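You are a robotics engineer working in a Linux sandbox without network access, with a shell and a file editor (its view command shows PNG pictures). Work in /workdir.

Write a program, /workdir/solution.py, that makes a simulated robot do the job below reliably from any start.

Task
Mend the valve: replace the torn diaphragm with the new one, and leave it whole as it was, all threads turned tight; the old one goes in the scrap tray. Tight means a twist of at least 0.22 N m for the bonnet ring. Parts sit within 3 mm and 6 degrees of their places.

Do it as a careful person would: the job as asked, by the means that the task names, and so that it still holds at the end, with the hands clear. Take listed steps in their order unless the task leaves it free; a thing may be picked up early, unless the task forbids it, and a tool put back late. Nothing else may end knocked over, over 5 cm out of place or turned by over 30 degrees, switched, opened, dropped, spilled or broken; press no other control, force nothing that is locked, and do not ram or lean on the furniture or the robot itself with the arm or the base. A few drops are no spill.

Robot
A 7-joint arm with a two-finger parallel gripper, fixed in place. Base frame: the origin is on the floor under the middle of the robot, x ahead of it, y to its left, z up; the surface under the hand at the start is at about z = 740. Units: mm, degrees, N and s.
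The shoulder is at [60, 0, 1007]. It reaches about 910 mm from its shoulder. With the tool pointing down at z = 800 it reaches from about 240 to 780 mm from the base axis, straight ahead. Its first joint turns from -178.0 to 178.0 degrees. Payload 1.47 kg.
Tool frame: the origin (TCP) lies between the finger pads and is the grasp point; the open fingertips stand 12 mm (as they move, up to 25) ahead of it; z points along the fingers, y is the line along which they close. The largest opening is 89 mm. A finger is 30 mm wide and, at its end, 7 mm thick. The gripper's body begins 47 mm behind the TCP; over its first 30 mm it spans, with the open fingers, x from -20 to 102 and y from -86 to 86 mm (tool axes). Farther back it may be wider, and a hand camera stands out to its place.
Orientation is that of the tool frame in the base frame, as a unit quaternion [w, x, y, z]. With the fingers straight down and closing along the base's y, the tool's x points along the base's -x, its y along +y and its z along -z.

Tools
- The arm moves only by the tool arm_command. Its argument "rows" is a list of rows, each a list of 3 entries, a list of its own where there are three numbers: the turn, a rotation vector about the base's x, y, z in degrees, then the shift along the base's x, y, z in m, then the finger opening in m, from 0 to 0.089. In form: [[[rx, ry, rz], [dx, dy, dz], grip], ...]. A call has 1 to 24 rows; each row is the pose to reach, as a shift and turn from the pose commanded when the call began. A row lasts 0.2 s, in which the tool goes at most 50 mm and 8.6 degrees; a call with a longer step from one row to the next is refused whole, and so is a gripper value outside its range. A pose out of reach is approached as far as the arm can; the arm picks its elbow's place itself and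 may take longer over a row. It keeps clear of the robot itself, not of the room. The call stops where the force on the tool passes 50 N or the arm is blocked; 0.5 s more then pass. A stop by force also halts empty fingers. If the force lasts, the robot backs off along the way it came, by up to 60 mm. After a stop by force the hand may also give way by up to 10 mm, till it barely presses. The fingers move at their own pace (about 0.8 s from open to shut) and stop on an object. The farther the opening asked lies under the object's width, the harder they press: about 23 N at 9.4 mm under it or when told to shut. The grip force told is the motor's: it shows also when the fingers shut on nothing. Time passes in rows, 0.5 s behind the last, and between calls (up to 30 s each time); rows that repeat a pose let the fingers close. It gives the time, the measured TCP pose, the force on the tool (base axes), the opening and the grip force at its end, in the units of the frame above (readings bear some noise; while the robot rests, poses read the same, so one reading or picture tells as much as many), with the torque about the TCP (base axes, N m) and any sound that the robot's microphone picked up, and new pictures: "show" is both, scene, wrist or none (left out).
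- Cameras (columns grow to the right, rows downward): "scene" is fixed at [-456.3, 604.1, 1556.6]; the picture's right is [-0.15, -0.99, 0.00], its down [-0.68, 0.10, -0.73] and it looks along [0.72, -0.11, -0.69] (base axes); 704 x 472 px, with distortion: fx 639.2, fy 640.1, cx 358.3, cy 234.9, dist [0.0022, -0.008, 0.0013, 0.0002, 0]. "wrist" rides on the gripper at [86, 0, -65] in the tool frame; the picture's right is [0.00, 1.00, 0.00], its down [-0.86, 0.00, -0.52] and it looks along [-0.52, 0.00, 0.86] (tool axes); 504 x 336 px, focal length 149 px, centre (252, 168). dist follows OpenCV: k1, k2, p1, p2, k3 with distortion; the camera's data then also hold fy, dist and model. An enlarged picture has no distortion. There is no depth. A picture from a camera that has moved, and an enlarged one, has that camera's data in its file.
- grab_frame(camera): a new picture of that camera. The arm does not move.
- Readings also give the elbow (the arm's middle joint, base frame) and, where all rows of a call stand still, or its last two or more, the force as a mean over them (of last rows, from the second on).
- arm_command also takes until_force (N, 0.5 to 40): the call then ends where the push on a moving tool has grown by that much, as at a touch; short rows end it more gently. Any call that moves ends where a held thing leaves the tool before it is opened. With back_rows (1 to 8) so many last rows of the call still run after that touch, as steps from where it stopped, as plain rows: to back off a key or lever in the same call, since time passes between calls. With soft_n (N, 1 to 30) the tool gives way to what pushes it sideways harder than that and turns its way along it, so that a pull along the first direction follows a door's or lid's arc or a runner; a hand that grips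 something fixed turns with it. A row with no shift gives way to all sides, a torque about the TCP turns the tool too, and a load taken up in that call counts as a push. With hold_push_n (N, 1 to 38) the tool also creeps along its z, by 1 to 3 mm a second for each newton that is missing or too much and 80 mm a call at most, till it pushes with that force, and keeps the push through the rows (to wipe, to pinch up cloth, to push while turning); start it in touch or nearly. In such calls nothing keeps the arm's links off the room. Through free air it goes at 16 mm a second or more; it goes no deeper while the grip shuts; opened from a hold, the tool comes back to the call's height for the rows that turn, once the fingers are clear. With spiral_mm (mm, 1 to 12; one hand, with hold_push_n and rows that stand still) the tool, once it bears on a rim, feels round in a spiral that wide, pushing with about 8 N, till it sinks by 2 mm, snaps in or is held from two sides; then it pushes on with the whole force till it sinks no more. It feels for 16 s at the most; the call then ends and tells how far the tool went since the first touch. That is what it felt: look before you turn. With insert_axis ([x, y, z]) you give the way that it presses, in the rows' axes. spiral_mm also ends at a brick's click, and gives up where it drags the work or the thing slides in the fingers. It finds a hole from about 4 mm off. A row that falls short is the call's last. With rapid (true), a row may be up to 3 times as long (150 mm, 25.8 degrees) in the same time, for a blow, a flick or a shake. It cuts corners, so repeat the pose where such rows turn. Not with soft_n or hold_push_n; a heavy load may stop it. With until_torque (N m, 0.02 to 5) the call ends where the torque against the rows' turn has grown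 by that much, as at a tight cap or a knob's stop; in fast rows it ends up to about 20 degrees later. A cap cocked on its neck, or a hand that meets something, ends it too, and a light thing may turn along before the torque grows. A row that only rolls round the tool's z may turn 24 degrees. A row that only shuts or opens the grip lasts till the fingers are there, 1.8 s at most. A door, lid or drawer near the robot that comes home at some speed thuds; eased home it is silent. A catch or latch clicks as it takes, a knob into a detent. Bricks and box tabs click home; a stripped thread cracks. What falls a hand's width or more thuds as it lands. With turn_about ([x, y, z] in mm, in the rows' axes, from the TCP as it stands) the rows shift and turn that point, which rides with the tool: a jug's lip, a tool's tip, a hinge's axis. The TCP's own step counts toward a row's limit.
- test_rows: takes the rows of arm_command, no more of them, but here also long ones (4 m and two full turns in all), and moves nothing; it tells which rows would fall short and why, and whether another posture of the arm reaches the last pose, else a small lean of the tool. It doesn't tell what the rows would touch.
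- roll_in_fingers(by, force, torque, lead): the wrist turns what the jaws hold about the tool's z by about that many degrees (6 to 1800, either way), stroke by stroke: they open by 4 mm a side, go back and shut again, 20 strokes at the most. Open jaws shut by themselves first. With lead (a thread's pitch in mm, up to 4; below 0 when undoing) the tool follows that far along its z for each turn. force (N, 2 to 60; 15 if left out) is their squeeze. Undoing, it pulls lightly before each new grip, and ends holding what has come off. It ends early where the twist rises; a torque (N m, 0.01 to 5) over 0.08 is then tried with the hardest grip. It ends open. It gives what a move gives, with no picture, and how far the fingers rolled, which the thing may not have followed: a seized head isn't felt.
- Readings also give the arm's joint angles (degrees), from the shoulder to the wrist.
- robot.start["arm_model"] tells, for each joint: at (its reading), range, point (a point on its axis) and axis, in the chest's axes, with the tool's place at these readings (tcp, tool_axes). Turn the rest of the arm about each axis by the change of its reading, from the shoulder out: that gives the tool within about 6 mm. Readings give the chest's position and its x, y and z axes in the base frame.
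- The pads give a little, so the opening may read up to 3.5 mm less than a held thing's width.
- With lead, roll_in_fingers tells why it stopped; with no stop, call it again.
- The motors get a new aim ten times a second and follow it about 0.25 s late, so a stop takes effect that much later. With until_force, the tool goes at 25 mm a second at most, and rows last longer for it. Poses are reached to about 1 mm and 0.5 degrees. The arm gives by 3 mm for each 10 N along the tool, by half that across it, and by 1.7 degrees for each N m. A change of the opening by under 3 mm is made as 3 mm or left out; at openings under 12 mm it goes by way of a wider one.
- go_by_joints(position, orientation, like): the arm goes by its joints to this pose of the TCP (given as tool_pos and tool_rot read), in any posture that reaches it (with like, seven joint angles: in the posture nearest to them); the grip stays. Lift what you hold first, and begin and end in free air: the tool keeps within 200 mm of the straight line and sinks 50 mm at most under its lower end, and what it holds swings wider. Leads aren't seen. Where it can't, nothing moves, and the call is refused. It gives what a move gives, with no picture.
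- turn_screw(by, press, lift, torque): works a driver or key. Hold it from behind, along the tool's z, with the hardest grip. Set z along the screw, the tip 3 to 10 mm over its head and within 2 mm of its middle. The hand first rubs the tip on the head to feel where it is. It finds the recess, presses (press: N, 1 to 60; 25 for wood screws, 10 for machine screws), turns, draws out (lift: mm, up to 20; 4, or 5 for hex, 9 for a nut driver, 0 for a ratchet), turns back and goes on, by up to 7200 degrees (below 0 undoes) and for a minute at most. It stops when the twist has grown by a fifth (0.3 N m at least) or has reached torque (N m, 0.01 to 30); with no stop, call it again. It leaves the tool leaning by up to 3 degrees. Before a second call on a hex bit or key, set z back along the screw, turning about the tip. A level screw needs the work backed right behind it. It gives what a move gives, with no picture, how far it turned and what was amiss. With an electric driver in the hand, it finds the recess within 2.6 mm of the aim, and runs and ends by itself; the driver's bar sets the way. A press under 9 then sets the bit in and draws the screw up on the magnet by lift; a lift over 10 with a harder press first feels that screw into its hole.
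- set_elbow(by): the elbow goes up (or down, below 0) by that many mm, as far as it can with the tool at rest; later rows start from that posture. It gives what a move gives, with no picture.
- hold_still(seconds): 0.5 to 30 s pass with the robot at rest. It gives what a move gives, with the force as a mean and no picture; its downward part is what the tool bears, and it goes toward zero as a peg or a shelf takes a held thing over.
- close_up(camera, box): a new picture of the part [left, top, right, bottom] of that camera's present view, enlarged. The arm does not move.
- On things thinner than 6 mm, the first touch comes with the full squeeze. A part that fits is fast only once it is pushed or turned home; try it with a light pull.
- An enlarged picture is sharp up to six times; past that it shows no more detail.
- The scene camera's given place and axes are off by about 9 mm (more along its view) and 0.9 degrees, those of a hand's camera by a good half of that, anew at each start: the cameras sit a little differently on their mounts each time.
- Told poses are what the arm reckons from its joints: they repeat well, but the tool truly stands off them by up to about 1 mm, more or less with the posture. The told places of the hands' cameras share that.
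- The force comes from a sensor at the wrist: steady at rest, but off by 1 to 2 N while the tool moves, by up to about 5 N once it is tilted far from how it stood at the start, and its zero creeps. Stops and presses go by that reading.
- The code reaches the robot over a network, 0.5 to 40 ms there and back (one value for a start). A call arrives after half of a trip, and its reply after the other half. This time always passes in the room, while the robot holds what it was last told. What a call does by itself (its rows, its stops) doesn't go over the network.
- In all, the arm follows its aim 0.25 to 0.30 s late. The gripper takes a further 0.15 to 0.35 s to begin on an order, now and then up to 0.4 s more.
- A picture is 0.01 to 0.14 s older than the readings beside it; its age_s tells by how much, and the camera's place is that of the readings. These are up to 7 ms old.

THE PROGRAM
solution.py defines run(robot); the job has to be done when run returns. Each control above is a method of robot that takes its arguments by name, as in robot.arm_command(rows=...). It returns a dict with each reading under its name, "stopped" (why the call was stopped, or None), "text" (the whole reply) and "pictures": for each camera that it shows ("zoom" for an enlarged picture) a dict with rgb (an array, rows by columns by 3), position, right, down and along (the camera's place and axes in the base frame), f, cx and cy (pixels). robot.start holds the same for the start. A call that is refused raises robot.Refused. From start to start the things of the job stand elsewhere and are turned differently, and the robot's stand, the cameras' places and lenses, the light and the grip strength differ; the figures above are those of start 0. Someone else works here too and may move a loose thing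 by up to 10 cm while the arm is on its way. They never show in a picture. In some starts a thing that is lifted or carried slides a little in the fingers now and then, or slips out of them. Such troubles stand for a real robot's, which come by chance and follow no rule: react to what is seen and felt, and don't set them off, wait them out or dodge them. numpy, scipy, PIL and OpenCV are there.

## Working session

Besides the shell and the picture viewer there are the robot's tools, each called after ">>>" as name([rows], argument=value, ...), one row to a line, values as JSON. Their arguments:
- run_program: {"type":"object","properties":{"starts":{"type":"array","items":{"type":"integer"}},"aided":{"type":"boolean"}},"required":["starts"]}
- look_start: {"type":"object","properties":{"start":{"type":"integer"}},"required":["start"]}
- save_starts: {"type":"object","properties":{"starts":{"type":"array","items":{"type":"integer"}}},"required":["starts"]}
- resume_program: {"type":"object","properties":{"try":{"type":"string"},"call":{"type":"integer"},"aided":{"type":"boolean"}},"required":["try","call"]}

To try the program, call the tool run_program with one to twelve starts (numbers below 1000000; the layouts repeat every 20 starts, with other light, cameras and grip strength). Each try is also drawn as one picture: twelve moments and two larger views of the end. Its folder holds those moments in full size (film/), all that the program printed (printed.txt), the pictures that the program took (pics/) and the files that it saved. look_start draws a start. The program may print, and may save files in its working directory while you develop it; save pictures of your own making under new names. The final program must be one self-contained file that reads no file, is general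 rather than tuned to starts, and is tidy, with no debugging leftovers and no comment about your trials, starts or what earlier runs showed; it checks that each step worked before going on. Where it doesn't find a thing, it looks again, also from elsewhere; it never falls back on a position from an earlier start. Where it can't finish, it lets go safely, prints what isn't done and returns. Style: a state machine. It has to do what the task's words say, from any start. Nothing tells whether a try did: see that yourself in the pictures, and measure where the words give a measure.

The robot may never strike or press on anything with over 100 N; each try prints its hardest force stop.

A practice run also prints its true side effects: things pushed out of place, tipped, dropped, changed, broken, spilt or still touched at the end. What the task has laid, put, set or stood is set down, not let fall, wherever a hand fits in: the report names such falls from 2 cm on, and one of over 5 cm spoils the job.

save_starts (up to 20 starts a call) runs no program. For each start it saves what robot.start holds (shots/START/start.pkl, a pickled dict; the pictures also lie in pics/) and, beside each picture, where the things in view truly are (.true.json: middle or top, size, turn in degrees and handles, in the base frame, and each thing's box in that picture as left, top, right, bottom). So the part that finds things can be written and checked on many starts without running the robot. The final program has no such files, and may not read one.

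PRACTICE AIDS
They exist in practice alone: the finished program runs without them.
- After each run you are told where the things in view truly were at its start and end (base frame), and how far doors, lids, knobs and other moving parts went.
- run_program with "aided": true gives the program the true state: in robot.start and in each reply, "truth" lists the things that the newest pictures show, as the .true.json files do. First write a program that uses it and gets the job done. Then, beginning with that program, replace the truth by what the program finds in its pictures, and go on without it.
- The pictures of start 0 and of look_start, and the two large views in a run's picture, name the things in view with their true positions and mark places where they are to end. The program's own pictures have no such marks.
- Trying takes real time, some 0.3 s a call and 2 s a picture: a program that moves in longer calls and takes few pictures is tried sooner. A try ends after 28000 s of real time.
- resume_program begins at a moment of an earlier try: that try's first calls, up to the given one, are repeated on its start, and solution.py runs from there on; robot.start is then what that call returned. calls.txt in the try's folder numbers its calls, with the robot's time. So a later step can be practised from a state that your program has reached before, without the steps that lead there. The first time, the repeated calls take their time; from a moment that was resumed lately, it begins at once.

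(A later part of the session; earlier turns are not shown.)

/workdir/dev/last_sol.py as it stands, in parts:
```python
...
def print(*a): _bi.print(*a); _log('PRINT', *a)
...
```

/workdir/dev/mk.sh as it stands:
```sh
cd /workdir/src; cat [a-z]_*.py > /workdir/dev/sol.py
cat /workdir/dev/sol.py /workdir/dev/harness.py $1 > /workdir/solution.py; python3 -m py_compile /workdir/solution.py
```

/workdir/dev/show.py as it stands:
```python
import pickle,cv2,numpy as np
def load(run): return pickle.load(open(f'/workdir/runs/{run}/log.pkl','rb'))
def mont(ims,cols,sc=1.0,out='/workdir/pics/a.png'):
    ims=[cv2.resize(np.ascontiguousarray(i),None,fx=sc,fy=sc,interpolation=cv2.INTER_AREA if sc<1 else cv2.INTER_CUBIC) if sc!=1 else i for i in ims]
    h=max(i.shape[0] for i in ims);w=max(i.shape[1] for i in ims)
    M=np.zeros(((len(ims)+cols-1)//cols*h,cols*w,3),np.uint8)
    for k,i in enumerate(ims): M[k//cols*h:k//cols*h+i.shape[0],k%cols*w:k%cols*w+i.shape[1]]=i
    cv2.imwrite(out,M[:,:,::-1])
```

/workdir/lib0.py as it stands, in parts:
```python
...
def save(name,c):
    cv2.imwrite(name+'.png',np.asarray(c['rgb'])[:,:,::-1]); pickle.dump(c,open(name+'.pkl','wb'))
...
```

```bash
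cd /workdir; sed -n 292,385p src/d_job.py; cat dev/harness.py; cat dev/drop.py; cat dev/st.py
```

```text
                shifts = grid(span(within, coarse), span(within, coarse), [0])
                guesses = scan(view, part.shapes, part.lying(level(near, z)), shifts, coarse, keep=8)
                seen, pose = best_fit([view], part.shapes, guesses, [5, 5, 0.5, 12, 12, 15])
                found.append((seen - 0.03, pose))
            fits += [(seen - 0.15 * (self.surface(pose.at) != z), pose) for seen, pose in found
                     if pose and all(apart(pose.at, p.middle()) > p.radius + 5 for p in self.other_parts())]
        return max(fits, key=lambda item: item[0])

    def see_in_valve(self, view):
        """The part in or on the valve, seated or not, as (quality, pose)."""
        part = self.part
        others, seat = self.in_the_way(), upright(self.valve, part.seat)
        freedom = [1.5, 1.5, 5, 8, 8, part.spin]
        shifts = grid(span(2.1, 0.7), span(2.1, 0.7), np.arange(-1.0, part.entry - part.seat + 3))
        best = best_fit([view], part.shapes, scan(view, part.shapes, spun(part.shape, seat), shifts, 0.7, others),
                        freedom, others)
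        if best[0] < FOUND + 0.1 or not self.seated(best[1]):
            leaning = [pose for angle, side in itertools.product((0, 9, 18), range(0, 360, 45)) if angle or not side
                       for pose in spun(part.shape, Pose(seat.at, turn(angle * heading(side))))[::2]]
            shifts = grid(span(6, 1.2), span(6, 1.2), np.arange(0, part.entry - part.seat + 9, 1.5))
            guesses = scan(view, part.shapes, leaning, shifts, 1.2, others, keep=8)
            best = max(best, best_fit([view], part.shapes, guesses, freedom, others), key=lambda item: item[0])
        return best

    def seated(self, pose):
        return abs(pose.at[2] - self.part.seat) < 2.2 and tilt(pose) < 3.5 and apart(pose.at, self.valve) < 3

    def see_seat(self, view):
        """Keeps the valve's axis up to date, since the arm's errors change with its posture."""
        shapes, others = ((BODY, 0.0),), [(p.shape, p.pose) for p in self.parts if p.in_valve]
        guesses = scan(view, shapes, [upright(self.valve, RIM)], grid(span(2, 0.4), span(2, 0.4), [0]), 0.4, others)
        seen, pose = best_fit([view], shapes, guesses, [2, 2, 0.01, 0.01, 0.01, 0.01], others)
        if seen > FOUND and not self.bonnet.in_valve:
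            self.valve = self.valve + 0.5 * (pose.at - self.valve)

    def see_grasp(self):
        """Measures how the held part sits in the fingers; returns whether it sits as it should."""
        part, hand, believed = self.part, self.arm.hand, self.held()
        squash = hand.axes @ np.diag([1, 0.842 if part.shape is DISC else 1, 1]) @ hand.axes.T
        middle = believed.at + believed.axes[:, 2] * part.height / 2
        view = self.arm.look(middle, max(35, part.radius + 14))
        others = self.in_the_way()[1:]
        poses = []
        for pitch in (0, -10, 10, -20, 20):
            swing = turn(pitch * hand.axes[:, 1])
            pitched = Pose(middle + swing @ (believed.at - middle), swing @ believed.axes)
            poses += [Pose(at, squash @ axes) for at, axes in spun(part.shape, pitched)]
        shifts = grid(span(9, 0.75), span(0.8, 0.75), span(9, 1.0)) @ hand.axes.T
        guesses = scan(view, part.shapes, poses, shifts, 0.75, others, keep=6)
        guesses += scan(view, part.shapes, poses[:len(part.shape.phases)], shifts / 4, 0.3, others, keep=2)
        seen, pose = best_fit([view], part.shapes, guesses, [5, 1, 5, 1, 8, part.spin], others, hand.axes)
        if seen < FOUND - 0.05:
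            return False
        pose = Pose(pose.at, np.linalg.solve(squash, pose.axes))
        ray, slid = unit(middle - view.eye), pose.at - believed.at
        pitch = np.degrees(np.linalg.norm(np.cross(pose.axes[:, 2], believed.axes[:, 2])))
        if pitch < 2 and abs(slid @ ray) < 2.2 and np.linalg.norm(np.cross(slid, ray)) < 1.5:
            # One view tells little along its ray, so a small change counts mostly across it.
            centre = pose.at + pose.axes[:, 2] * part.height / 2
            centre -= (0.75 if part is self.spring else 0.4) * ((centre - middle) @ ray) * ray
            pose = Pose(centre - believed.axes[:, 2] * part.height / 2, believed.axes)
        self.grasp = Pose((pose.at - hand.at) @ hand.axes, hand.axes.T @ pose.axes)
        sunk = self.grasp.at[2] - part.hold - fingertip(part.width)
        return abs(self.grasp.at[0]) < 5 and -2 < sunk < 3 and abs(self.pitch()) < (3 if part is self.ring else 6.5)

    # ------------------------------------------------------------ states: finding out where things are

    def find_valve(self):
        arm, tried = self.arm, []
        if arm.aim.at[2] < HIGH:
            arm.move(arm.aim._replace(at=level(arm.aim.at, HIGH)))
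        views = self.first_views
        for side in (30, 70, -10, 110, -50, None):
            patches = [p for view in views for p in colour_patches(view, "green", RIM)
                       if 600 < p.area < 7000 and 300 < apart(p.at, SHOULDER) < 750]
            for patch in sorted(patches, key=lambda p: abs(np.log(p.area / 3000))):
                if any(apart(patch.at, other) < 25 for other in tried):
                    continue
                tried.append(patch.at)
                zero = wrist_zero(patch.at)
                arm.move(Aim(level(patch.at - 70 * heading(zero), HIGH), zero + 150, 0.0))
                view = arm.look(patch.at, 90)
                shifts = grid(span(70, 1.5), span(70, 1.5), [0])
                guesses = scan(view, WHOLE_VALVE, [upright(patch.at, RIM)], shifts, 1.5)
                seen, pose = best_fit([view], WHOLE_VALVE, guesses, [9, 9, 9, 0.01, 0.01, 0.01])
                if seen > 0.3:
                    self.valve = view.lift(view.project(pose.at), RIM)
                    return self.calibrate
            if side is not None:
                arm.move(Aim(level(SHOULDER + 450 * heading(side), HIGH + 40), side + 150, 0.0))
                views = [arm.look(arm.hand.at, 1000), arm.look_from_room()]
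        raise Unfinished("the valve isn't to be seen")

    def calibrate(self):


# ===== DEV HARNESS =====
import pickle as _pk, builtins as _bi, time as _tm, traceback as _tb
np.set_printoptions(suppress=True)
_TR = open('trace.txt', 'w')
def _log(*a): _bi.print(*a, file=_TR, flush=True)
def print(*a): _bi.print(*a); _log('PRINT', *a)
spy_quiet=[0]
class _Spy:
    def __init__(s, r):
        s._r = r; s.start = r.start; s.Refused = r.Refused; s.n = 0; s.T = {}; s.views = []; s.last = r.start; s.state = ''; s._truth(r.start)
    def _truth(s, o):
        s.now = {}
        for x in o.get('truth', []):
            if 'centre' in x: s.T[x['name']] = x; s.now[x['name']] = x
    def __getattr__(s, name):
        def call(**kw):
            s.n += 1; o = getattr(s._r, name)(**kw); s._truth(o)
            if 'tool_pos' in o: s.last = o
            if name == 'close_up':
                c = {k: v for k, v in o['pictures']['zoom'].items() if k != 'rgb'}
                s.views.append(dict(n=s.n, tag=s.state, cam=c, truth=s.now, at=s.last['tool_pos'], q=s.last['tool_rot'], grip=s.last['grip_width'], fix=s.m.arm.mount_error.copy(), valve=s.m.valve))
                _log(f'  {s.n} look')
            elif 'tool_pos' in o and not spy_quiet[0]:
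                a = {k: v for k, v in kw.items() if k != 'rows'}
                r = kw.get('rows'); d = f"{len(r)}x{np.round(np.array(r[-1][1]) * 1000, 1).tolist()}" if r else ''
                snd = [l for l in o['text'].splitlines() if 'sound' in l or 'heard' in l]
                _log(f"  {s.n} t{o['time']:.0f} {name[:4]} {d} {a or ''} at{o['tool_pos']} F{o['force']} T{o['torque']} g{o['grip_width']}/{o['gripper_force']:.0f} J{np.round(o['joint angles']).astype(int)[[1, 2, 4, 6]].tolist()} {o.get('fingers rolled', '')} {(o['stopped'] or '')[:90]} {snd or ''}")
            return o
        return call
_NAMES = {'bonnet': 'valve bonnet', 'spring': 'valve spring'}
def _wrap(m, spy):
    def tr():
        if not m.steps: return ''
        x = spy.now.get(_NAMES.get(m.part.name, m.part.name)) or spy.T.get(_NAMES.get(m.part.name, m.part.name))
        return f"TRUE {x['centre']} tilt {x['tilt']} yaw {x['yaw']}" if x else ''
    for name in 'find_valve calibrate survey search locate grip unscrew lift park discard check_resting insert check_seated screw_on check_twist next_step recover stand_up check_all check_empty'.split():
        if hasattr(m, name):
            def f(g=getattr(m, name), name=name):
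                spy.state = f"{name} {m.part.name if m.steps else ''}"; _log(f"STATE {spy.state} -> {m.goal if m.steps else ''} tries {m.tries} call {spy.n}"); return g()
            f.__name__ = name; setattr(m, name, f)
    for name in 'see_standing see_in_valve see_grasp see_seat see_lying see_resting'.split():
        if hasattr(m, name):
            def f(*a, g=getattr(m, name), name=name, **k):
                t = _tm.process_time(); r = g(*a, **k)
                if name == 'see_grasp': s = f"{r} grasp {m.grasp.at.round(2)} pitch {m.pitch():.1f} foot {m.held().at.round(1)} q {_Q[0]:.2f}"
                elif name == 'see_seat': s = f"{m.valve.round(2)} q {_Q[0]:.2f}"
                else: s = f"q {r[0]:.2f} at {r[1].at.round(1)} tilt {tilt(r[1]):.1f}" if r[1] else 'none'
                _log(f"   {name} {s} {tr()} cpu {_tm.process_time() - t:.1f}"); return r
            setattr(m, name, f)
_wr = Arm.wring
def _wring(self, d):
    spy_quiet[0] = 1; r = _wr(self, d); spy_quiet[0] = 0; _log(f'   wring {r:.2f} g{self.width}'); return r
Arm.wring = _wring
_Q = [0]; _bf = best_fit
def best_fit(*a, **k):
    r = _bf(*a, **k); _Q[0] = r[0]; return r
_cal = calibrate
def calibrate(*a):
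    r = _cal(*a); _log('   CAL', r[0].round(2), r[1].round(2), np.round(r[2], 2), 'lastq', round(_Q[0], 2)); return r
def run(robot):
    spy = _Spy(robot); m = Mender(spy); spy.m = m; _wrap(m, spy)
    if '_hook' in globals(): _hook(m, spy)
    try: m.run()
    except Exception: print(_tb.format_exc()[-900:])
    finally:
        _pk.dump(spy.views, open('views.pkl', 'wb'))
        _log('END', spy.n, 'calls', spy.last['time'], 's; frame', None if m.frame is None else bearing(m.frame[:, 0]))
def _hook(m, spy):
    rng = np.random.default_rng(int(abs(spy.start['tool_pos'][0]*10)))
    done = set()
    def sabotage(orig):
        def f():
            part, arm = m.part, m.arm
            if part.name in done or (m.goal == 'valve' and part is not m.new): return orig()
            done.add(part.name)
            g = m.grasp; m.grasp = Pose(g.at, turn([0, -80, 0]) @ g.axes)
            if m.pitch() < 0: m.grasp = Pose(g.at, turn([0, 80, 0]) @ g.axes)
            st = m.steps[0]; m.steps[0] = (part, 'table'); spot, yaw = m.free_spot(); m.steps[0] = st
            m.grasp = g
            yaw += rng.uniform(-25, 25)
            aim = Aim(spot, yaw, 84.0); mid = g.at + g.axes[:, 2] * part.height / 2
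            aim = aim._replace(at=level(spot - aim.axes @ mid, TABLE + (46 if part.shape is DISC else 38)))
            m.travel(aim.raised(40)); arm.move(aim, step=10, until_force=5)
            _log('SABOTAGE', part.name, spot.round(), yaw)
            arm.set_fingers(WIDE); arm.wait(2); arm.shift(UP * 60)
            raise Trouble('SIM drop ' + part.name)
        f.__name__ = orig.__name__
        return f
    for n in ('park', 'discard', 'insert'): setattr(m, n, sabotage(getattr(m, n)))
import sys,re,glob
# summary of traces
for f in sorted(glob.glob(f'/workdir/runs/{sys.argv[1]}*/trace.txt'),key=lambda f:int(re.search(r'start(\d+)',f)[1])):
    T=open(f).read().splitlines(); out=[]; ins={}; cur=None; j3=0; q={}; rolls=[]
    for l in T:
        if l.startswith('STATE'):
            cur=l[6:].split(' -> ')[0]
            if cur.split()[0] in('search','recover','stand_up'): out.append(cur+'@'+l.split()[-1])
        m=re.search(r'J\[(-?\d+), (-?\d+)',l)
        if m: j3=max(j3,abs(int(m[2])))
        if "'until_force': 1.5" in l and cur.startswith('insert'): ins[cur[7:]]=ins.get(cur[7:],0)+1
        if 'see_grasp False' in l and cur.startswith('insert'): out.append('regrip '+cur[7:])
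        if ' roll ' in l: rolls.append(re.search(r'\] (-?[\d.]+) ',l[l.index('J['):])[1].split('.')[0])
        if ' go_b ' in l: out.append('J')
        m=re.search(r'(see_\w+) .*q (-?[\d.]+)',l)
        if m and m[1]!='see_seat' and not cur.startswith('search'): q[m[1][4:9]]=min(q.get(m[1][4:9],1),float(m[2]))
    print(f.split('/')[3],T[-1][4:].split(';')[0],'ins',''.join(str(v) for v in ins.values()),'j3',j3,'roll',','.join(rolls),q,out)
```

```bash
cd /workdir; sh dev/mk.sh; cp dev/sol.py solution.py; python3 -m py_compile solution.py; grep -n "truth" solution.py; wc solution.py
```

```text
 1235  7077 60981 solution.py
```

>>> run_program(starts=[100,101,102,103,104,105,106,107,108,109,110,111])

```text
start 100: the program ran to its end; ended at 276 s after 128 calls; force stops 0; side effects: none; picture: runs/029_start100/film.png
truly, at the start (base frame, mm): new diaphragm middle [140.0, 676.0, 749.0], turned -110.0 degrees; valve bonnet middle [219.0, 502.0, 832.0], turned -45.0 degrees; bonnet ring middle [219.0, 502.0, 811.0], turned -45.0 degrees; scrap tray top [396.0, 283.0, 744.0], turned -45.0 degrees; scrap tray middle [396.0, 283.0, 750.0], turned -45.0 degrees
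truly, at the end (base frame, mm): new diaphragm middle [140.0, 676.0, 749.0], turned -110.0 degrees; support ring middle [219.0, 501.0, 814.0], turned -45.0 degrees; valve spring middle [1.0, 497.0, 749.0], turned -173.0 degrees; valve bonnet middle [217.0, 372.0, 760.0], turned -45.0 degrees; bonnet ring middle [153.0, 435.0, 751.0], turned 179.0 degrees; torn diaphragm middle [219.0, 501.0, 813.0], turned -45.0 degrees; scrap tray top [396.0, 283.0, 744.0], turned -45.0 degrees; valve leaflet middle [218.0, 812.0, 873.0], turned -45.0 degrees
park: stopped in row 12: the force on the tool changed by as much as was asked; the commanded pose now lies on the row's line, as far along as the tool got
park: stopped in row 11: the force on the tool changed by as much as was asked; the commanded pose now lies on the row's line, as far along as the tool got
park: stopped in row 8: the force on the tool changed by as much as was asked; the commanded pose now lies on the row's line, as far along as the tool got
park: stopped in row 9: the force on the tool changed by as much as was asked; the commanded pose now lies on the row's line, as far along as the tool got
park: stopped in row 8: the force on the tool changed by as much as was asked; the commanded pose now lies on the row's line, as far along as the tool got
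While letting go: there is no room on the table for the spring
Stopped: there is no room on the table for the spring. Not done: spring to the table, support ring to the table, torn diaphragm to the tray, new diaphragm to the valve, support ring to the valve, spring to the valve, bonnet to the valve, bonnet ring to the valve.

start 101: the program ran to its end; ended at 568 s after 320 calls; force stops 0; side effects: none; picture: runs/029_start101/film.png
truly, at the start (base frame, mm): new diaphragm middle [42.0, 570.0, 749.0], turned 137.0 degrees; valve bonnet middle [219.0, 502.0, 832.0], turned -45.0 degrees; bonnet ring middle [219.0, 502.0, 811.0], turned -45.0 degrees; scrap tray top [396.0, 283.0, 744.0], turned -45.0 degrees
truly, at the end (base frame, mm): valve bonnet middle [219.0, 502.0, 832.0], turned -43.0 degrees; bonnet ring middle [219.0, 502.0, 810.0], turned -2.0 degrees; torn diaphragm middle [395.0, 284.0, 753.0], turned -45.0 degrees; scrap tray top [396.0, 283.0, 744.0], turned -45.0 degrees; valve leaflet middle [203.0, 792.0, 873.0], turned -46.0 degrees; pickling jar leaflet middle [531.0, 503.0, 873.0], turned 135.0 degrees; scrap tray middle [396.0, 283.0, 750.0], turned -45.0 degrees
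The bonnet ring bears a twist of 0.42 N m.
The valve is mended.

start 102: the program ran to its end; ended at 696 s after 403 calls; force stops 0; side effects: none; picture: runs/029_start102/film.png
truly, at the start (base frame, mm): new diaphragm middle [367.0, 418.0, 749.0], turned -71.0 degrees; valve bonnet middle [510.0, 300.0, 832.0], turned -90.0 degrees; bonnet ring middle [510.0, 300.0, 811.0], turned -90.0 degrees; scrap tray top [480.0, 20.0, 744.0], turned -90.0 degrees; scrap tray middle [480.0, 20.0, 750.0], turned -90.0 degrees; pickling jar leaflet middle [731.0, 80.0, 873.0], turned 90.0 degrees
truly, at the end (base frame, mm): valve bonnet middle [510.0, 300.0, 832.0], turned -90.0 degrees; bonnet ring middle [510.0, 300.0, 810.0], turned -58.0 degrees; torn diaphragm middle [480.0, 21.0, 753.0], turned -91.0 degrees; scrap tray top [480.0, 20.0, 744.0], turned -90.0 degrees; valve leaflet middle [733.0, 524.0, 873.0], turned -90.0 degrees; pickling jar leaflet middle [731.0, 80.0, 873.0], turned 90.0 degrees; scrap tray middle [480.0, 20.0, 750.0], turned -90.0 degrees
park: stopped in row 3: the held thing left the tool; the commanded pose is now the measured one
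park: stopped in row 3: the held thing left the tool; the commanded pose is now the measured one
park: stopped in row 4: the held thing left the tool; the commanded pose is now the measured one
The bonnet ring bears a twist of 0.34 N m.
The valve is mended.

start 103: the program ran to its end; ended at 672 s after 428 calls; force stops 0; side effects: none; picture: runs/029_start103/film.png
truly, at the start (base frame, mm): new diaphragm middle [55.0, 596.0, 749.0], turned -5.0 degrees; valve bonnet middle [219.0, 502.0, 832.0], turned -45.0 degrees; bonnet ring middle [219.0, 502.0, 811.0], turned -45.0 degrees; scrap tray top [133.0, 438.0, 744.0], turned -35.0 degrees; scrap tray middle [133.0, 438.0, 750.0], turned -35.0 degrees
truly, at the end (base frame, mm): valve bonnet middle [219.0, 502.0, 832.0], turned -44.0 degrees; bonnet ring middle [219.0, 502.0, 810.0], turned -7.0 degrees; torn diaphragm middle [128.0, 438.0, 753.0], turned -46.0 degrees; scrap tray top [133.0, 438.0, 744.0], turned -35.0 degrees; scrap tray middle [133.0, 438.0, 750.0], turned -35.0 degrees; valve leaflet middle [218.0, 812.0, 873.0], turned -45.0 degrees; pickling jar leaflet middle [531.0, 503.0, 873.0], turned 135.0 degrees
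check_seated: the spring isn't seated
check_seated: the spring isn't seated
The bonnet ring bears a twist of 0.37 N m.
The valve is mended.

start 104: the program ran to its end; ended at 563 s after 329 calls; force stops 0; side effects: none; picture: runs/029_start104/film.png
truly, at the start (base frame, mm): new diaphragm middle [374.0, 229.0, 749.0], turned 129.0 degrees; valve bonnet middle [460.0, 150.0, 832.0], turned -90.0 degrees; bonnet ring middle [460.0, 150.0, 811.0], turned -90.0 degrees; scrap tray top [430.0, -130.0, 744.0], turned -90.0 degrees; valve leaflet middle [679.0, 370.0, 873.0], turned -90.0 degrees
truly, at the end (base frame, mm): valve bonnet middle [460.0, 150.0, 832.0], turned -90.0 degrees; bonnet ring middle [460.0, 150.0, 810.0], turned -54.0 degrees; torn diaphragm middle [431.0, -129.0, 753.0], turned -102.0 degrees; scrap tray top [430.0, -130.0, 744.0], turned -90.0 degrees; valve leaflet middle [679.0, 370.0, 873.0], turned -90.0 degrees; pickling jar leaflet middle [681.0, -70.0, 873.0], turned 90.0 degrees; scrap tray middle [430.0, -130.0, 750.0], turned -90.0 degrees
The bonnet ring bears a twist of 0.36 N m.
The valve is mended.

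start 105: the program ran to its end; ended at 587 s after 350 calls; force stops 0; side effects: none; picture: runs/029_start105/film.png
truly, at the start (base frame, mm): new diaphragm middle [73.0, 535.0, 749.0], turned 8.0 degrees; valve bonnet middle [255.0, 537.0, 832.0], turned -45.0 degrees; bonnet ring middle [255.0, 537.0, 811.0], turned -45.0 degrees; scrap tray top [431.0, 318.0, 744.0], turned -45.0 degrees; scrap tray middle [431.0, 318.0, 750.0], turned -45.0 degrees; pickling jar leaflet middle [567.0, 538.0, 873.0], turned 135.0 degrees
truly, at the end (base frame, mm): valve bonnet middle [254.0, 537.0, 832.0], turned -43.0 degrees; bonnet ring middle [255.0, 537.0, 810.0], turned 24.0 degrees; torn diaphragm middle [431.0, 319.0, 753.0], turned -46.0 degrees; scrap tray top [431.0, 318.0, 744.0], turned -45.0 degrees; valve leaflet middle [229.0, 823.0, 873.0], turned -47.0 degrees; pickling jar leaflet middle [567.0, 538.0, 873.0], turned 135.0 degrees; scrap tray middle [431.0, 318.0, 750.0], turned -45.0 degrees
The bonnet ring bears a twist of 0.36 N m.
The valve is mended.

start 106: the program ran to its end; ended at 527 s after 301 calls; force stops 0; side effects: none; picture: runs/029_start106/film.png
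truly, at the start (base frame, mm): new diaphragm middle [398.0, 498.0, 749.0], turned 156.0 degrees; valve bonnet middle [460.0, 300.0, 832.0], turned -90.0 degrees; bonnet ring middle [460.0, 300.0, 811.0], turned -90.0 degrees; scrap tray top [430.0, 20.0, 744.0], turned -90.0 degrees; valve leaflet middle [712.0, 523.0, 873.0], turned -90.0 degrees
truly, at the end (base frame, mm): valve bonnet middle [460.0, 300.0, 832.0], turned -90.0 degrees; bonnet ring middle [460.0, 300.0, 810.0], turned -62.0 degrees; torn diaphragm middle [431.0, 21.0, 753.0], turned -91.0 degrees; scrap tray top [430.0, 20.0, 744.0], turned -90.0 degrees; pickling jar leaflet middle [681.0, 80.0, 873.0], turned 90.0 degrees; valve leaflet middle [712.0, 523.0, 873.0], turned -90.0 degrees; scrap tray middle [430.0, 20.0, 750.0], turned -90.0 degrees
The bonnet ring bears a twist of 0.37 N m.
The valve is mended.

start 107: the program ran to its end; ended at 560 s after 316 calls; force stops 0; side effects: none; picture: runs/029_start107/film.png
truly, at the start (base frame, mm): new diaphragm middle [101.0, 509.0, 749.0], turned -73.0 degrees; valve bonnet middle [113.0, 608.0, 832.0], turned -45.0 degrees; bonnet ring middle [113.0, 608.0, 811.0], turned -45.0 degrees; scrap tray top [290.0, 389.0, 744.0], turned -45.0 degrees; scrap tray middle [290.0, 389.0, 750.0], turned -45.0 degrees
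truly, at the end (base frame, mm): valve bonnet middle [113.0, 609.0, 832.0], turned -45.0 degrees; bonnet ring middle [113.0, 608.0, 810.0], turned -2.0 degrees; torn diaphragm middle [291.0, 390.0, 753.0], turned -46.0 degrees; scrap tray top [290.0, 389.0, 744.0], turned -45.0 degrees; valve leaflet middle [112.0, 918.0, 873.0], turned -45.0 degrees; pickling jar leaflet middle [425.0, 609.0, 873.0], turned 135.0 degrees; scrap tray middle [290.0, 389.0, 750.0], turned -45.0 degrees
The bonnet ring bears a twist of 0.42 N m.
The valve is mended.

start 108: the program ran to its end; ended at 559 s after 318 calls; force stops 0; side effects: none; picture: runs/029_start108/film.png
truly, at the start (base frame, mm): new diaphragm middle [372.0, 434.0, 749.0], turned 76.0 degrees; valve bonnet middle [510.0, 200.0, 832.0], turned -90.0 degrees; bonnet ring middle [510.0, 200.0, 811.0], turned -90.0 degrees; scrap tray top [480.0, -80.0, 744.0], turned -90.0 degrees; valve leaflet middle [729.0, 420.0, 873.0], turned -90.0 degrees
truly, at the end (base frame, mm): valve bonnet middle [511.0, 200.0, 832.0], turned -90.0 degrees; bonnet ring middle [510.0, 200.0, 810.0], turned -51.0 degrees; torn diaphragm middle [480.0, -79.0, 753.0], turned -92.0 degrees; scrap tray top [480.0, -80.0, 744.0], turned -90.0 degrees; valve leaflet middle [729.0, 420.0, 873.0], turned -90.0 degrees; pickling jar leaflet middle [731.0, -20.0, 873.0], turned 90.0 degrees; scrap tray middle [480.0, -80.0, 750.0], turned -90.0 degrees
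The bonnet ring bears a twist of 0.35 N m.
The valve is mended.

start 109: the program ran to its end; ended at 531 s after 298 calls; force stops 0; side effects: none; picture: runs/029_start109/film.png
truly, at the start (base frame, mm): new diaphragm middle [194.0, 544.0, 749.0], turned 152.0 degrees; valve bonnet middle [325.0, 537.0, 832.0], turned -45.0 degrees; bonnet ring middle [325.0, 537.0, 811.0], turned -45.0 degrees; scrap tray top [502.0, 318.0, 744.0], turned -45.0 degrees; scrap tray middle [502.0, 318.0, 750.0], turned -45.0 degrees; pickling jar leaflet middle [637.0, 538.0, 873.0], turned 135.0 degrees
truly, at the end (base frame, mm): valve bonnet middle [325.0, 537.0, 832.0], turned -43.0 degrees; bonnet ring middle [325.0, 537.0, 810.0], turned 18.0 degrees; torn diaphragm middle [501.0, 319.0, 753.0], turned -46.0 degrees; scrap tray top [502.0, 318.0, 744.0], turned -45.0 degrees; valve leaflet middle [325.0, 848.0, 873.0], turned -45.0 degrees; pickling jar leaflet middle [637.0, 538.0, 873.0], turned 135.0 degrees; scrap tray middle [502.0, 318.0, 750.0], turned -45.0 degrees
The bonnet ring bears a twist of 0.33 N m.
The valve is mended.

start 110: the program ran to its end; ended at 547 s after 310 calls; force stops 0; side effects: none; picture: runs/029_start110/film.png
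truly, at the start (base frame, mm): new diaphragm middle [536.0, 510.0, 749.0], turned -169.0 degrees; valve bonnet middle [460.0, 300.0, 832.0], turned -90.0 degrees; bonnet ring middle [460.0, 300.0, 811.0], turned -90.0 degrees; scrap tray top [430.0, 20.0, 744.0], turned -90.0 degrees; scrap tray middle [430.0, 20.0, 750.0], turned -90.0 degrees; pickling jar leaflet middle [681.0, 80.0, 873.0], turned 90.0 degrees
truly, at the end (base frame, mm): valve bonnet middle [460.0, 300.0, 832.0], turned -89.0 degrees; bonnet ring middle [460.0, 300.0, 810.0], turned -62.0 degrees; torn diaphragm middle [431.0, 21.0, 753.0], turned -91.0 degrees; scrap tray top [430.0, 20.0, 744.0], turned -90.0 degrees; valve leaflet middle [679.0, 520.0, 873.0], turned -90.0 degrees; pickling jar leaflet middle [681.0, 80.0, 873.0], turned 90.0 degrees; scrap tray middle [430.0, 20.0, 750.0], turned -90.0 degrees
The bonnet ring bears a twist of 0.38 N m.
The valve is mended.

start 111: the program ran to its end; ended at 531 s after 294 calls; force stops 0; side effects: none; picture: runs/029_start111/film.png
truly, at the start (base frame, mm): new diaphragm middle [137.0, 374.0, 749.0], turned 57.0 degrees; valve bonnet middle [255.0, 467.0, 832.0], turned -45.0 degrees; bonnet ring middle [255.0, 467.0, 811.0], turned -45.0 degrees; scrap tray top [431.0, 247.0, 744.0], turned -45.0 degrees; valve leaflet middle [266.0, 792.0, 873.0], turned -45.0 degrees; scrap tray middle [431.0, 247.0, 750.0], turned -45.0 degrees; pickling jar leaflet middle [567.0, 468.0, 873.0], turned 135.0 degrees
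truly, at the end (base frame, mm): valve bonnet middle [254.0, 467.0, 832.0], turned -45.0 degrees; bonnet ring middle [255.0, 467.0, 810.0], turned -5.0 degrees; torn diaphragm middle [431.0, 248.0, 753.0], turned -48.0 degrees; scrap tray top [431.0, 248.0, 744.0], turned -45.0 degrees; pickling jar leaflet middle [567.0, 468.0, 873.0], turned 135.0 degrees; valve leaflet middle [266.0, 792.0, 873.0], turned -45.0 degrees; scrap tray middle [431.0, 248.0, 750.0], turned -45.0 degrees
The bonnet ring bears a twist of 0.41 N m.
The valve is mended.
```

View /workdir/runs/029_start100/film.png

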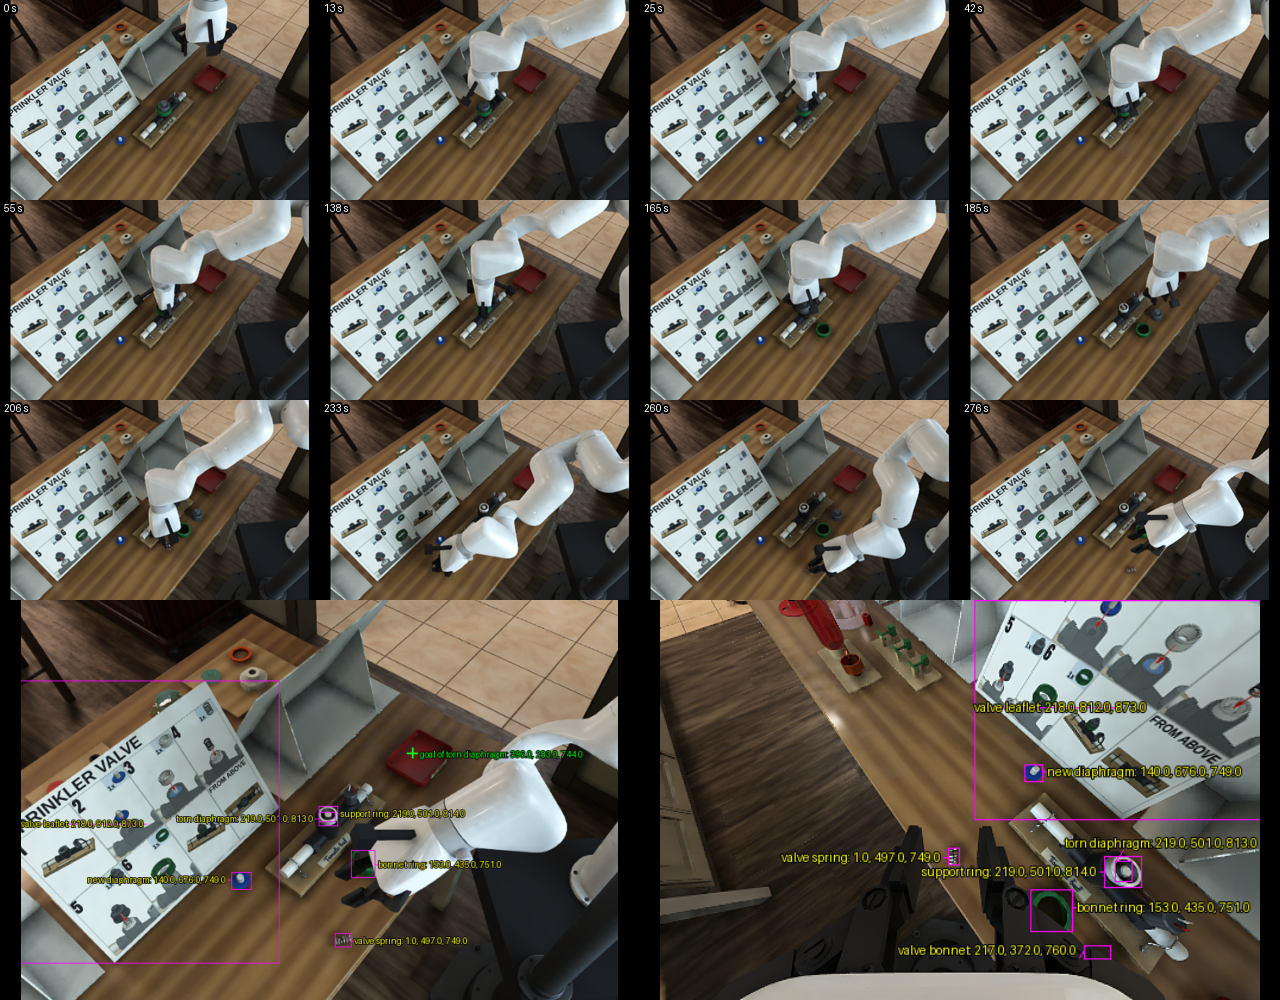

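```bash
cd /workdir/runs/029_start100; ls . pics | head -80; tail -60 calls.txt | cut -c1-250
```

```text
.:
calls.txt
film
film.png
pics
printed.txt
solution.py

pics:
000_scene.json
000_scene.png
000_wrist.json
000_wrist.png
002_zoom.json
002_zoom.png
008_zoom.json
008_zoom.png
010_zoom.json
010_zoom.png
013_zoom.json
013_zoom.png
015_zoom.json
015_zoom.png
018_zoom.json
018_zoom.png
022_zoom.json
022_zoom.png
025_zoom.json
025_zoom.png
027_zoom.json
027_zoom.png
028_zoom.json
028_zoom.png
029_zoom.json
029_zoom.png
030_zoom.json
030_zoom.png
033_zoom.json
033_zoom.png
061_zoom.json
061_zoom.png
068_zoom.json
068_zoom.png
073_zoom.json
073_zoom.png
084_zoom.json
084_zoom.png
090_zoom.json
090_zoom.png
094_zoom.json
094_zoom.png
108_zoom.json
108_zoom.png
116_zoom.json
116_zoom.png
124_zoom.json
124_zoom.png
132_zoom.json
132_zoom.png
140_zoom.json
140_zoom.png
69 174.8 s arm_command
70 174.8 s close_up
71 177.9 s arm_command
72 179.9 s arm_command
73 181.5 s arm_command
74 182.8 s arm_command
75 183.8 s hold_still
76 183.9 s close_up
77 185.2 s arm_command
78 187.0 s arm_command
79 187.0 s close_up
80 189.2 s arm_command
81 190.2 s arm_command
82 190.9 s arm_command
83 191.7 s arm_command
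84 192.5 s arm_command
85 193.3 s arm_command
86 194.1 s arm_command
87 195.8 s arm_command
88 197.6 s arm_command
89 198.8 s arm_command
90 200.6 s arm_command
91 201.7 s arm_command
92 201.8 s close_up
93 206.3 s arm_command
94 207.8 s hold_still
95 209.6 s arm_command
96 211.1 s arm_command
97 212.9 s arm_command
98 214.3 s arm_command
99 214.3 s close_up
100 218.5 s arm_command
101 220.1 s hold_still
102 221.8 s arm_command
103 223.9 s arm_command
104 227.7 s arm_command
105 229.8 s arm_command
106 229.8 s close_up
107 233.5 s arm_command
108 235.0 s hold_still
109 236.8 s arm_command
110 239.0 s arm_command
111 240.6 s arm_command
112 242.6 s arm_command
113 242.6 s close_up
114 246.5 s arm_command
115 248.0 s hold_still
116 249.8 s arm_command
117 252.1 s arm_command
118 253.9 s arm_command
119 256.2 s arm_command
120 256.3 s close_up
121 260.0 s arm_command
122 261.5 s hold_still
123 263.3 s arm_command
124 264.5 s arm_command
125 269.9 s arm_command
126 272.3 s arm_command
127 273.9 s arm_command
128 275.5 s arm_command
```

```bash
cd /workdir/runs/029_start100; ls pics | tail -24 | tr '\n' ' '; python3 -c "
from PIL import Image
import glob
fs=sorted(glob.glob('pics/*_zoom.png'))[-7:]
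print(fs)
ims=[Image.open(f) for f in fs]
w,h=ims[0].size
S=Image.new('RGB',(w*3,h*3))
for i,im in enumerate(ims): S.paste(im,((i%3)*w,(i//3)*h))
S.save('/tmp/a.png'); print(S.size)
"
```

```text
033_zoom.json 033_zoom.png 061_zoom.json 061_zoom.png 068_zoom.json 068_zoom.png 073_zoom.json 073_zoom.png 084_zoom.json 084_zoom.png 090_zoom.json 090_zoom.png 094_zoom.json 094_zoom.png 108_zoom.json 108_zoom.png 116_zoom.json 116_zoom.png 124_zoom.json 124_zoom.png 132_zoom.json 132_zoom.png 140_zoom.json 140_zoom.png ['pics/090_zoom.png', 'pics/094_zoom.png', 'pics/108_zoom.png', 'pics/116_zoom.png', 'pics/124_zoom.png', 'pics/132_zoom.png', 'pics/140_zoom.png']
(1512, 1008)
```

View /tmp/a.png

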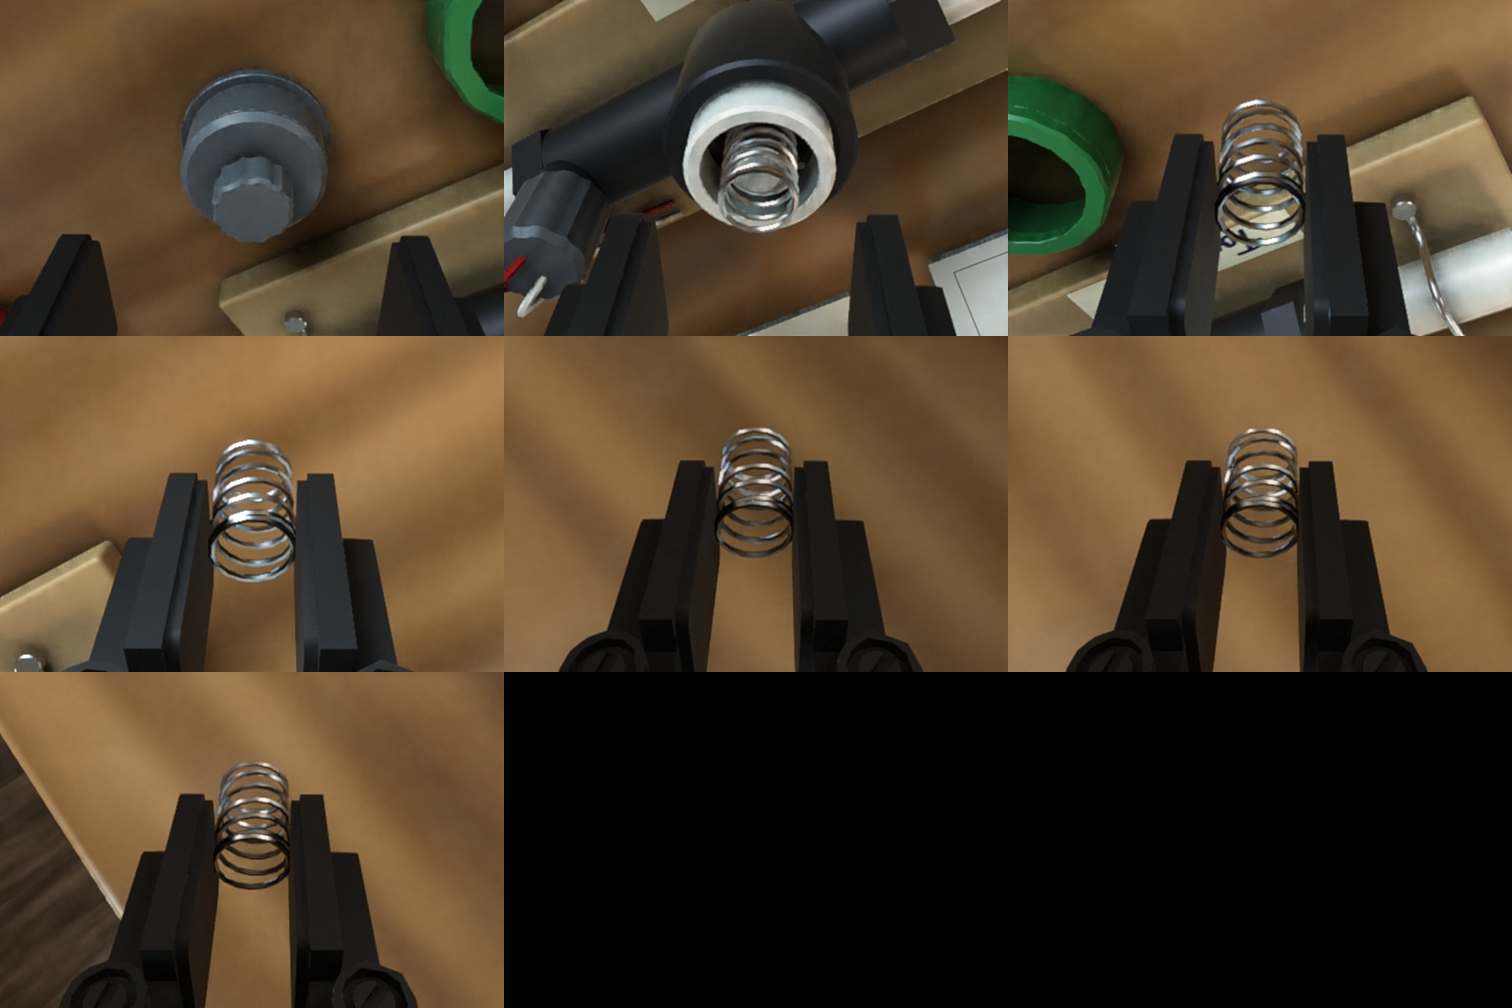

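```bash
cd /workdir; cat dev/h.py; cat runs/029_start100/pics/108_zoom.json; grep -h "see_grasp" runs/025*/trace.txt | awk '{print}' | head -0; grep -h -A14 "^STATE park spring\|^STATE insert spring" runs/025*/trace.txt | grep see_grasp | head -60
```

```text
import sys; sys.path.insert(0,'/workdir/src')
from sol import *
from show import *
import time,glob,os
RUNS=['009_start%d'%i for i in (0,1,2,3,5,6,7,8)]+['013_start%d'%i for i in list(range(9,20))+[27]]
def hand(l): q=l['q']; return Pose(np.array(l['at']),Rotation.from_quat([q[1],q[2],q[3],q[0]]).as_matrix())
def mk(l,fix=np.zeros(6)): return View(l['cam'],hand(l),l['grip'],fix)
def draw(v,shapes,pose,others=(),sc=1.5,im=None,col=(255,0,0)):
    if im is None: im=cv2.resize(v.rgb,None,fx=sc,fy=sc,interpolation=cv2.INTER_CUBIC)
    for u in v.project(outline_in(v,shapes,pose,others)[0]): cv2.circle(im,tuple(np.round((u+.5)*sc-.5).astype(int).tolist()),1,col,-1)
    return im
{"position": [6.1, 474.0, 897.2], "right": [-0.2706, 0.9627, -0.0029], "down": [0.8283, 0.2343, 0.5089], "along": [0.4907, 0.1354, -0.8608], "f": 587.5, "cx": 283.6, "cy": 51.4, "age_s": 0.022}   see_grasp True grasp [-1.68 -0.22 43.92] pitch -0.4 foot [367.1 388.6 785. ] q 0.51 TRUE [367.0, 389.0, 798.0] tilt 1 yaw -90.0 cpu 1.2
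   see_grasp True grasp [ 0.03  0.06 41.53] pitch 0.1 foot [459.5 301.2 836.3] q 0.47 TRUE [460.0, 301.0, 849.0] tilt 1 yaw -90.0 cpu 1.1
   see_grasp True grasp [ 0.48 -0.16 41.64] pitch 0.2 foot [363.9  35.6 787.9] q 0.55 TRUE [364.0, 35.0, 800.0] tilt 1 yaw -90.0 cpu 1.5
   see_grasp True grasp [ 0.02  0.17 41.93] pitch -0.0 foot [459.5 200.  836.4] q 0.48 TRUE [460.0, 200.0, 849.0] tilt 0 yaw -91.0 cpu 1.8
   see_grasp True grasp [ 0.46 -0.05 41.93] pitch 0.9 foot [435.4 170.4 787.6] q 0.51 TRUE [436.0, 170.0, 800.0] tilt 1 yaw -89.0 cpu 1.1
   see_grasp True grasp [ 1.29 -0.14 42.86] pitch -0.3 foot [560.7 349.6 836. ] q 0.45 TRUE [561.0, 350.0, 849.0] tilt 0 yaw -90.0 cpu 1.4
   see_grasp True grasp [-0.45  0.2  42.69] pitch 0.7 foot [-24.5 611.9 788.4] q 0.54 TRUE [-24.0, 611.0, 801.0] tilt 1 yaw -45.0 cpu 1.6
   see_grasp True grasp [-0.72 -0.04 42.09] pitch 0.5 foot [148.9 574.3 837.1] q 0.45 TRUE [149.0, 574.0, 850.0] tilt 1 yaw -46.0 cpu 1.8
   see_grasp True grasp [ 0.08 -0.27 41.76] pitch 1.2 foot [117.2 542.7 788.2] q 0.57 TRUE [118.0, 543.0, 801.0] tilt 1 yaw -45.0 cpu 1.3
   see_grasp True grasp [-0.1  -0.17 42.08] pitch -0.3 foot [289.7 502.5 836. ] q 0.51 TRUE [290.0, 503.0, 849.0] tilt 0 yaw -44.0 cpu 1.4
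   see_grasp True grasp [-0.05 -0.15 42.15] pitch 0.5 foot [ 81.8 576.2 788.3] q 0.57 TRUE [82.0, 577.0, 801.0] tilt 1 yaw -45.0 cpu 1.3
   see_grasp True grasp [ 0.45  0.05 41.33] pitch 0.1 foot [253.6 536.8 834.9] q 0.51 TRUE [254.0, 537.0, 848.0] tilt 0 yaw -46.0 cpu 1.6
   see_grasp True grasp [-0.24 -0.1  42.71] pitch 0.4 foot [366.1 341.2 787.2] q 0.52 TRUE [367.0, 341.0, 799.0] tilt 1 yaw -90.0 cpu 1.6
   see_grasp True grasp [-0.2   0.16 41.45] pitch -0.1 foot [459.9 250.6 836.9] q 0.44 TRUE [461.0, 250.0, 849.0] tilt 0 yaw -91.0 cpu 1.6
   see_grasp True grasp [-0.67  0.04 42.68] pitch 1.4 foot [457.9 495.3 787. ] q 0.52 TRUE [458.0, 494.0, 799.0] tilt 1 yaw -90.0 cpu 1.2
   see_grasp True grasp [ 0.65  0.2  42.2 ] pitch 0.1 foot [510.4 300.8 836.1] q 0.45 TRUE [511.0, 300.0, 849.0] tilt 0 yaw -90.0 cpu 1.2
   see_grasp True grasp [-0.02  0.22 42.1 ] pitch 2.0 foot [ 36.  510.9 787.6] q 0.49 TRUE [36.0, 511.0, 800.0] tilt 2 yaw -45.0 cpu 1.1
   see_grasp True grasp [-0.64 -0.03 42.56] pitch 0.0 foot [219.4 502.5 836. ] q 0.42 TRUE [219.0, 503.0, 849.0] tilt 0 yaw -57.0 cpu 1.5
   see_grasp True grasp [ 0.1  -0.04 42.05] pitch 0.3 foot [366.1 315.7 787.9] q 0.55 TRUE [367.0, 315.0, 800.0] tilt 0 yaw -91.0 cpu 1.4
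   see_grasp True grasp [ 0.83 -0.23 42.64] pitch 0.0 foot [460.3 150.5 836. ] q 0.47 TRUE [461.0, 151.0, 849.0] tilt 0 yaw -90.0 cpu 1.7
   see_grasp True grasp [ 0.4  -0.01 42.75] pitch 0.0 foot [460.3 149.8 828.3] q 0.47 TRUE [460.0, 150.0, 841.0] tilt 0 yaw -90.0 cpu 1.3
   see_grasp True grasp [-0.36 -0.25 42.14] pitch 0.9 foot [-69.3 656.6 788.5] q 0.51 TRUE [-68.0, 657.0, 801.0] tilt 1 yaw -45.0 cpu 1.1
   see_grasp True grasp [-0.51 -0.07 42.29] pitch -0.2 foot [112.7 607.2 835.6] q 0.41 TRUE [113.0, 608.0, 849.0] tilt 0 yaw -46.0 cpu 1.7
   see_grasp True grasp [-0.93 -0.62 42.22] pitch -0.2 foot [113.3 607.6 828.9] q 0.41 TRUE [113.0, 608.0, 842.0] tilt 0 yaw -46.0 cpu 1.7
   see_grasp True grasp [-0.22 -0.01 42.21] pitch 0.8 foot [413.3 287.9 787.5] q 0.47 TRUE [413.0, 288.0, 800.0] tilt 1 yaw -90.0 cpu 1.4
   see_grasp True grasp [ 0.58  0.05 42.01] pitch 0.1 foot [510.4 200.5 836. ] q 0.43 TRUE [511.0, 200.0, 849.0] tilt 0 yaw -91.0 cpu 1.7
```

>>> save_starts(starts=[100,102,103])

```text
shots/100: start.pkl, pics/000_scene.true.json, pics/000_wrist.true.json
shots/102: start.pkl, pics/000_scene.true.json, pics/000_wrist.true.json
shots/103: start.pkl, pics/000_scene.true.json, pics/000_wrist.true.json
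```

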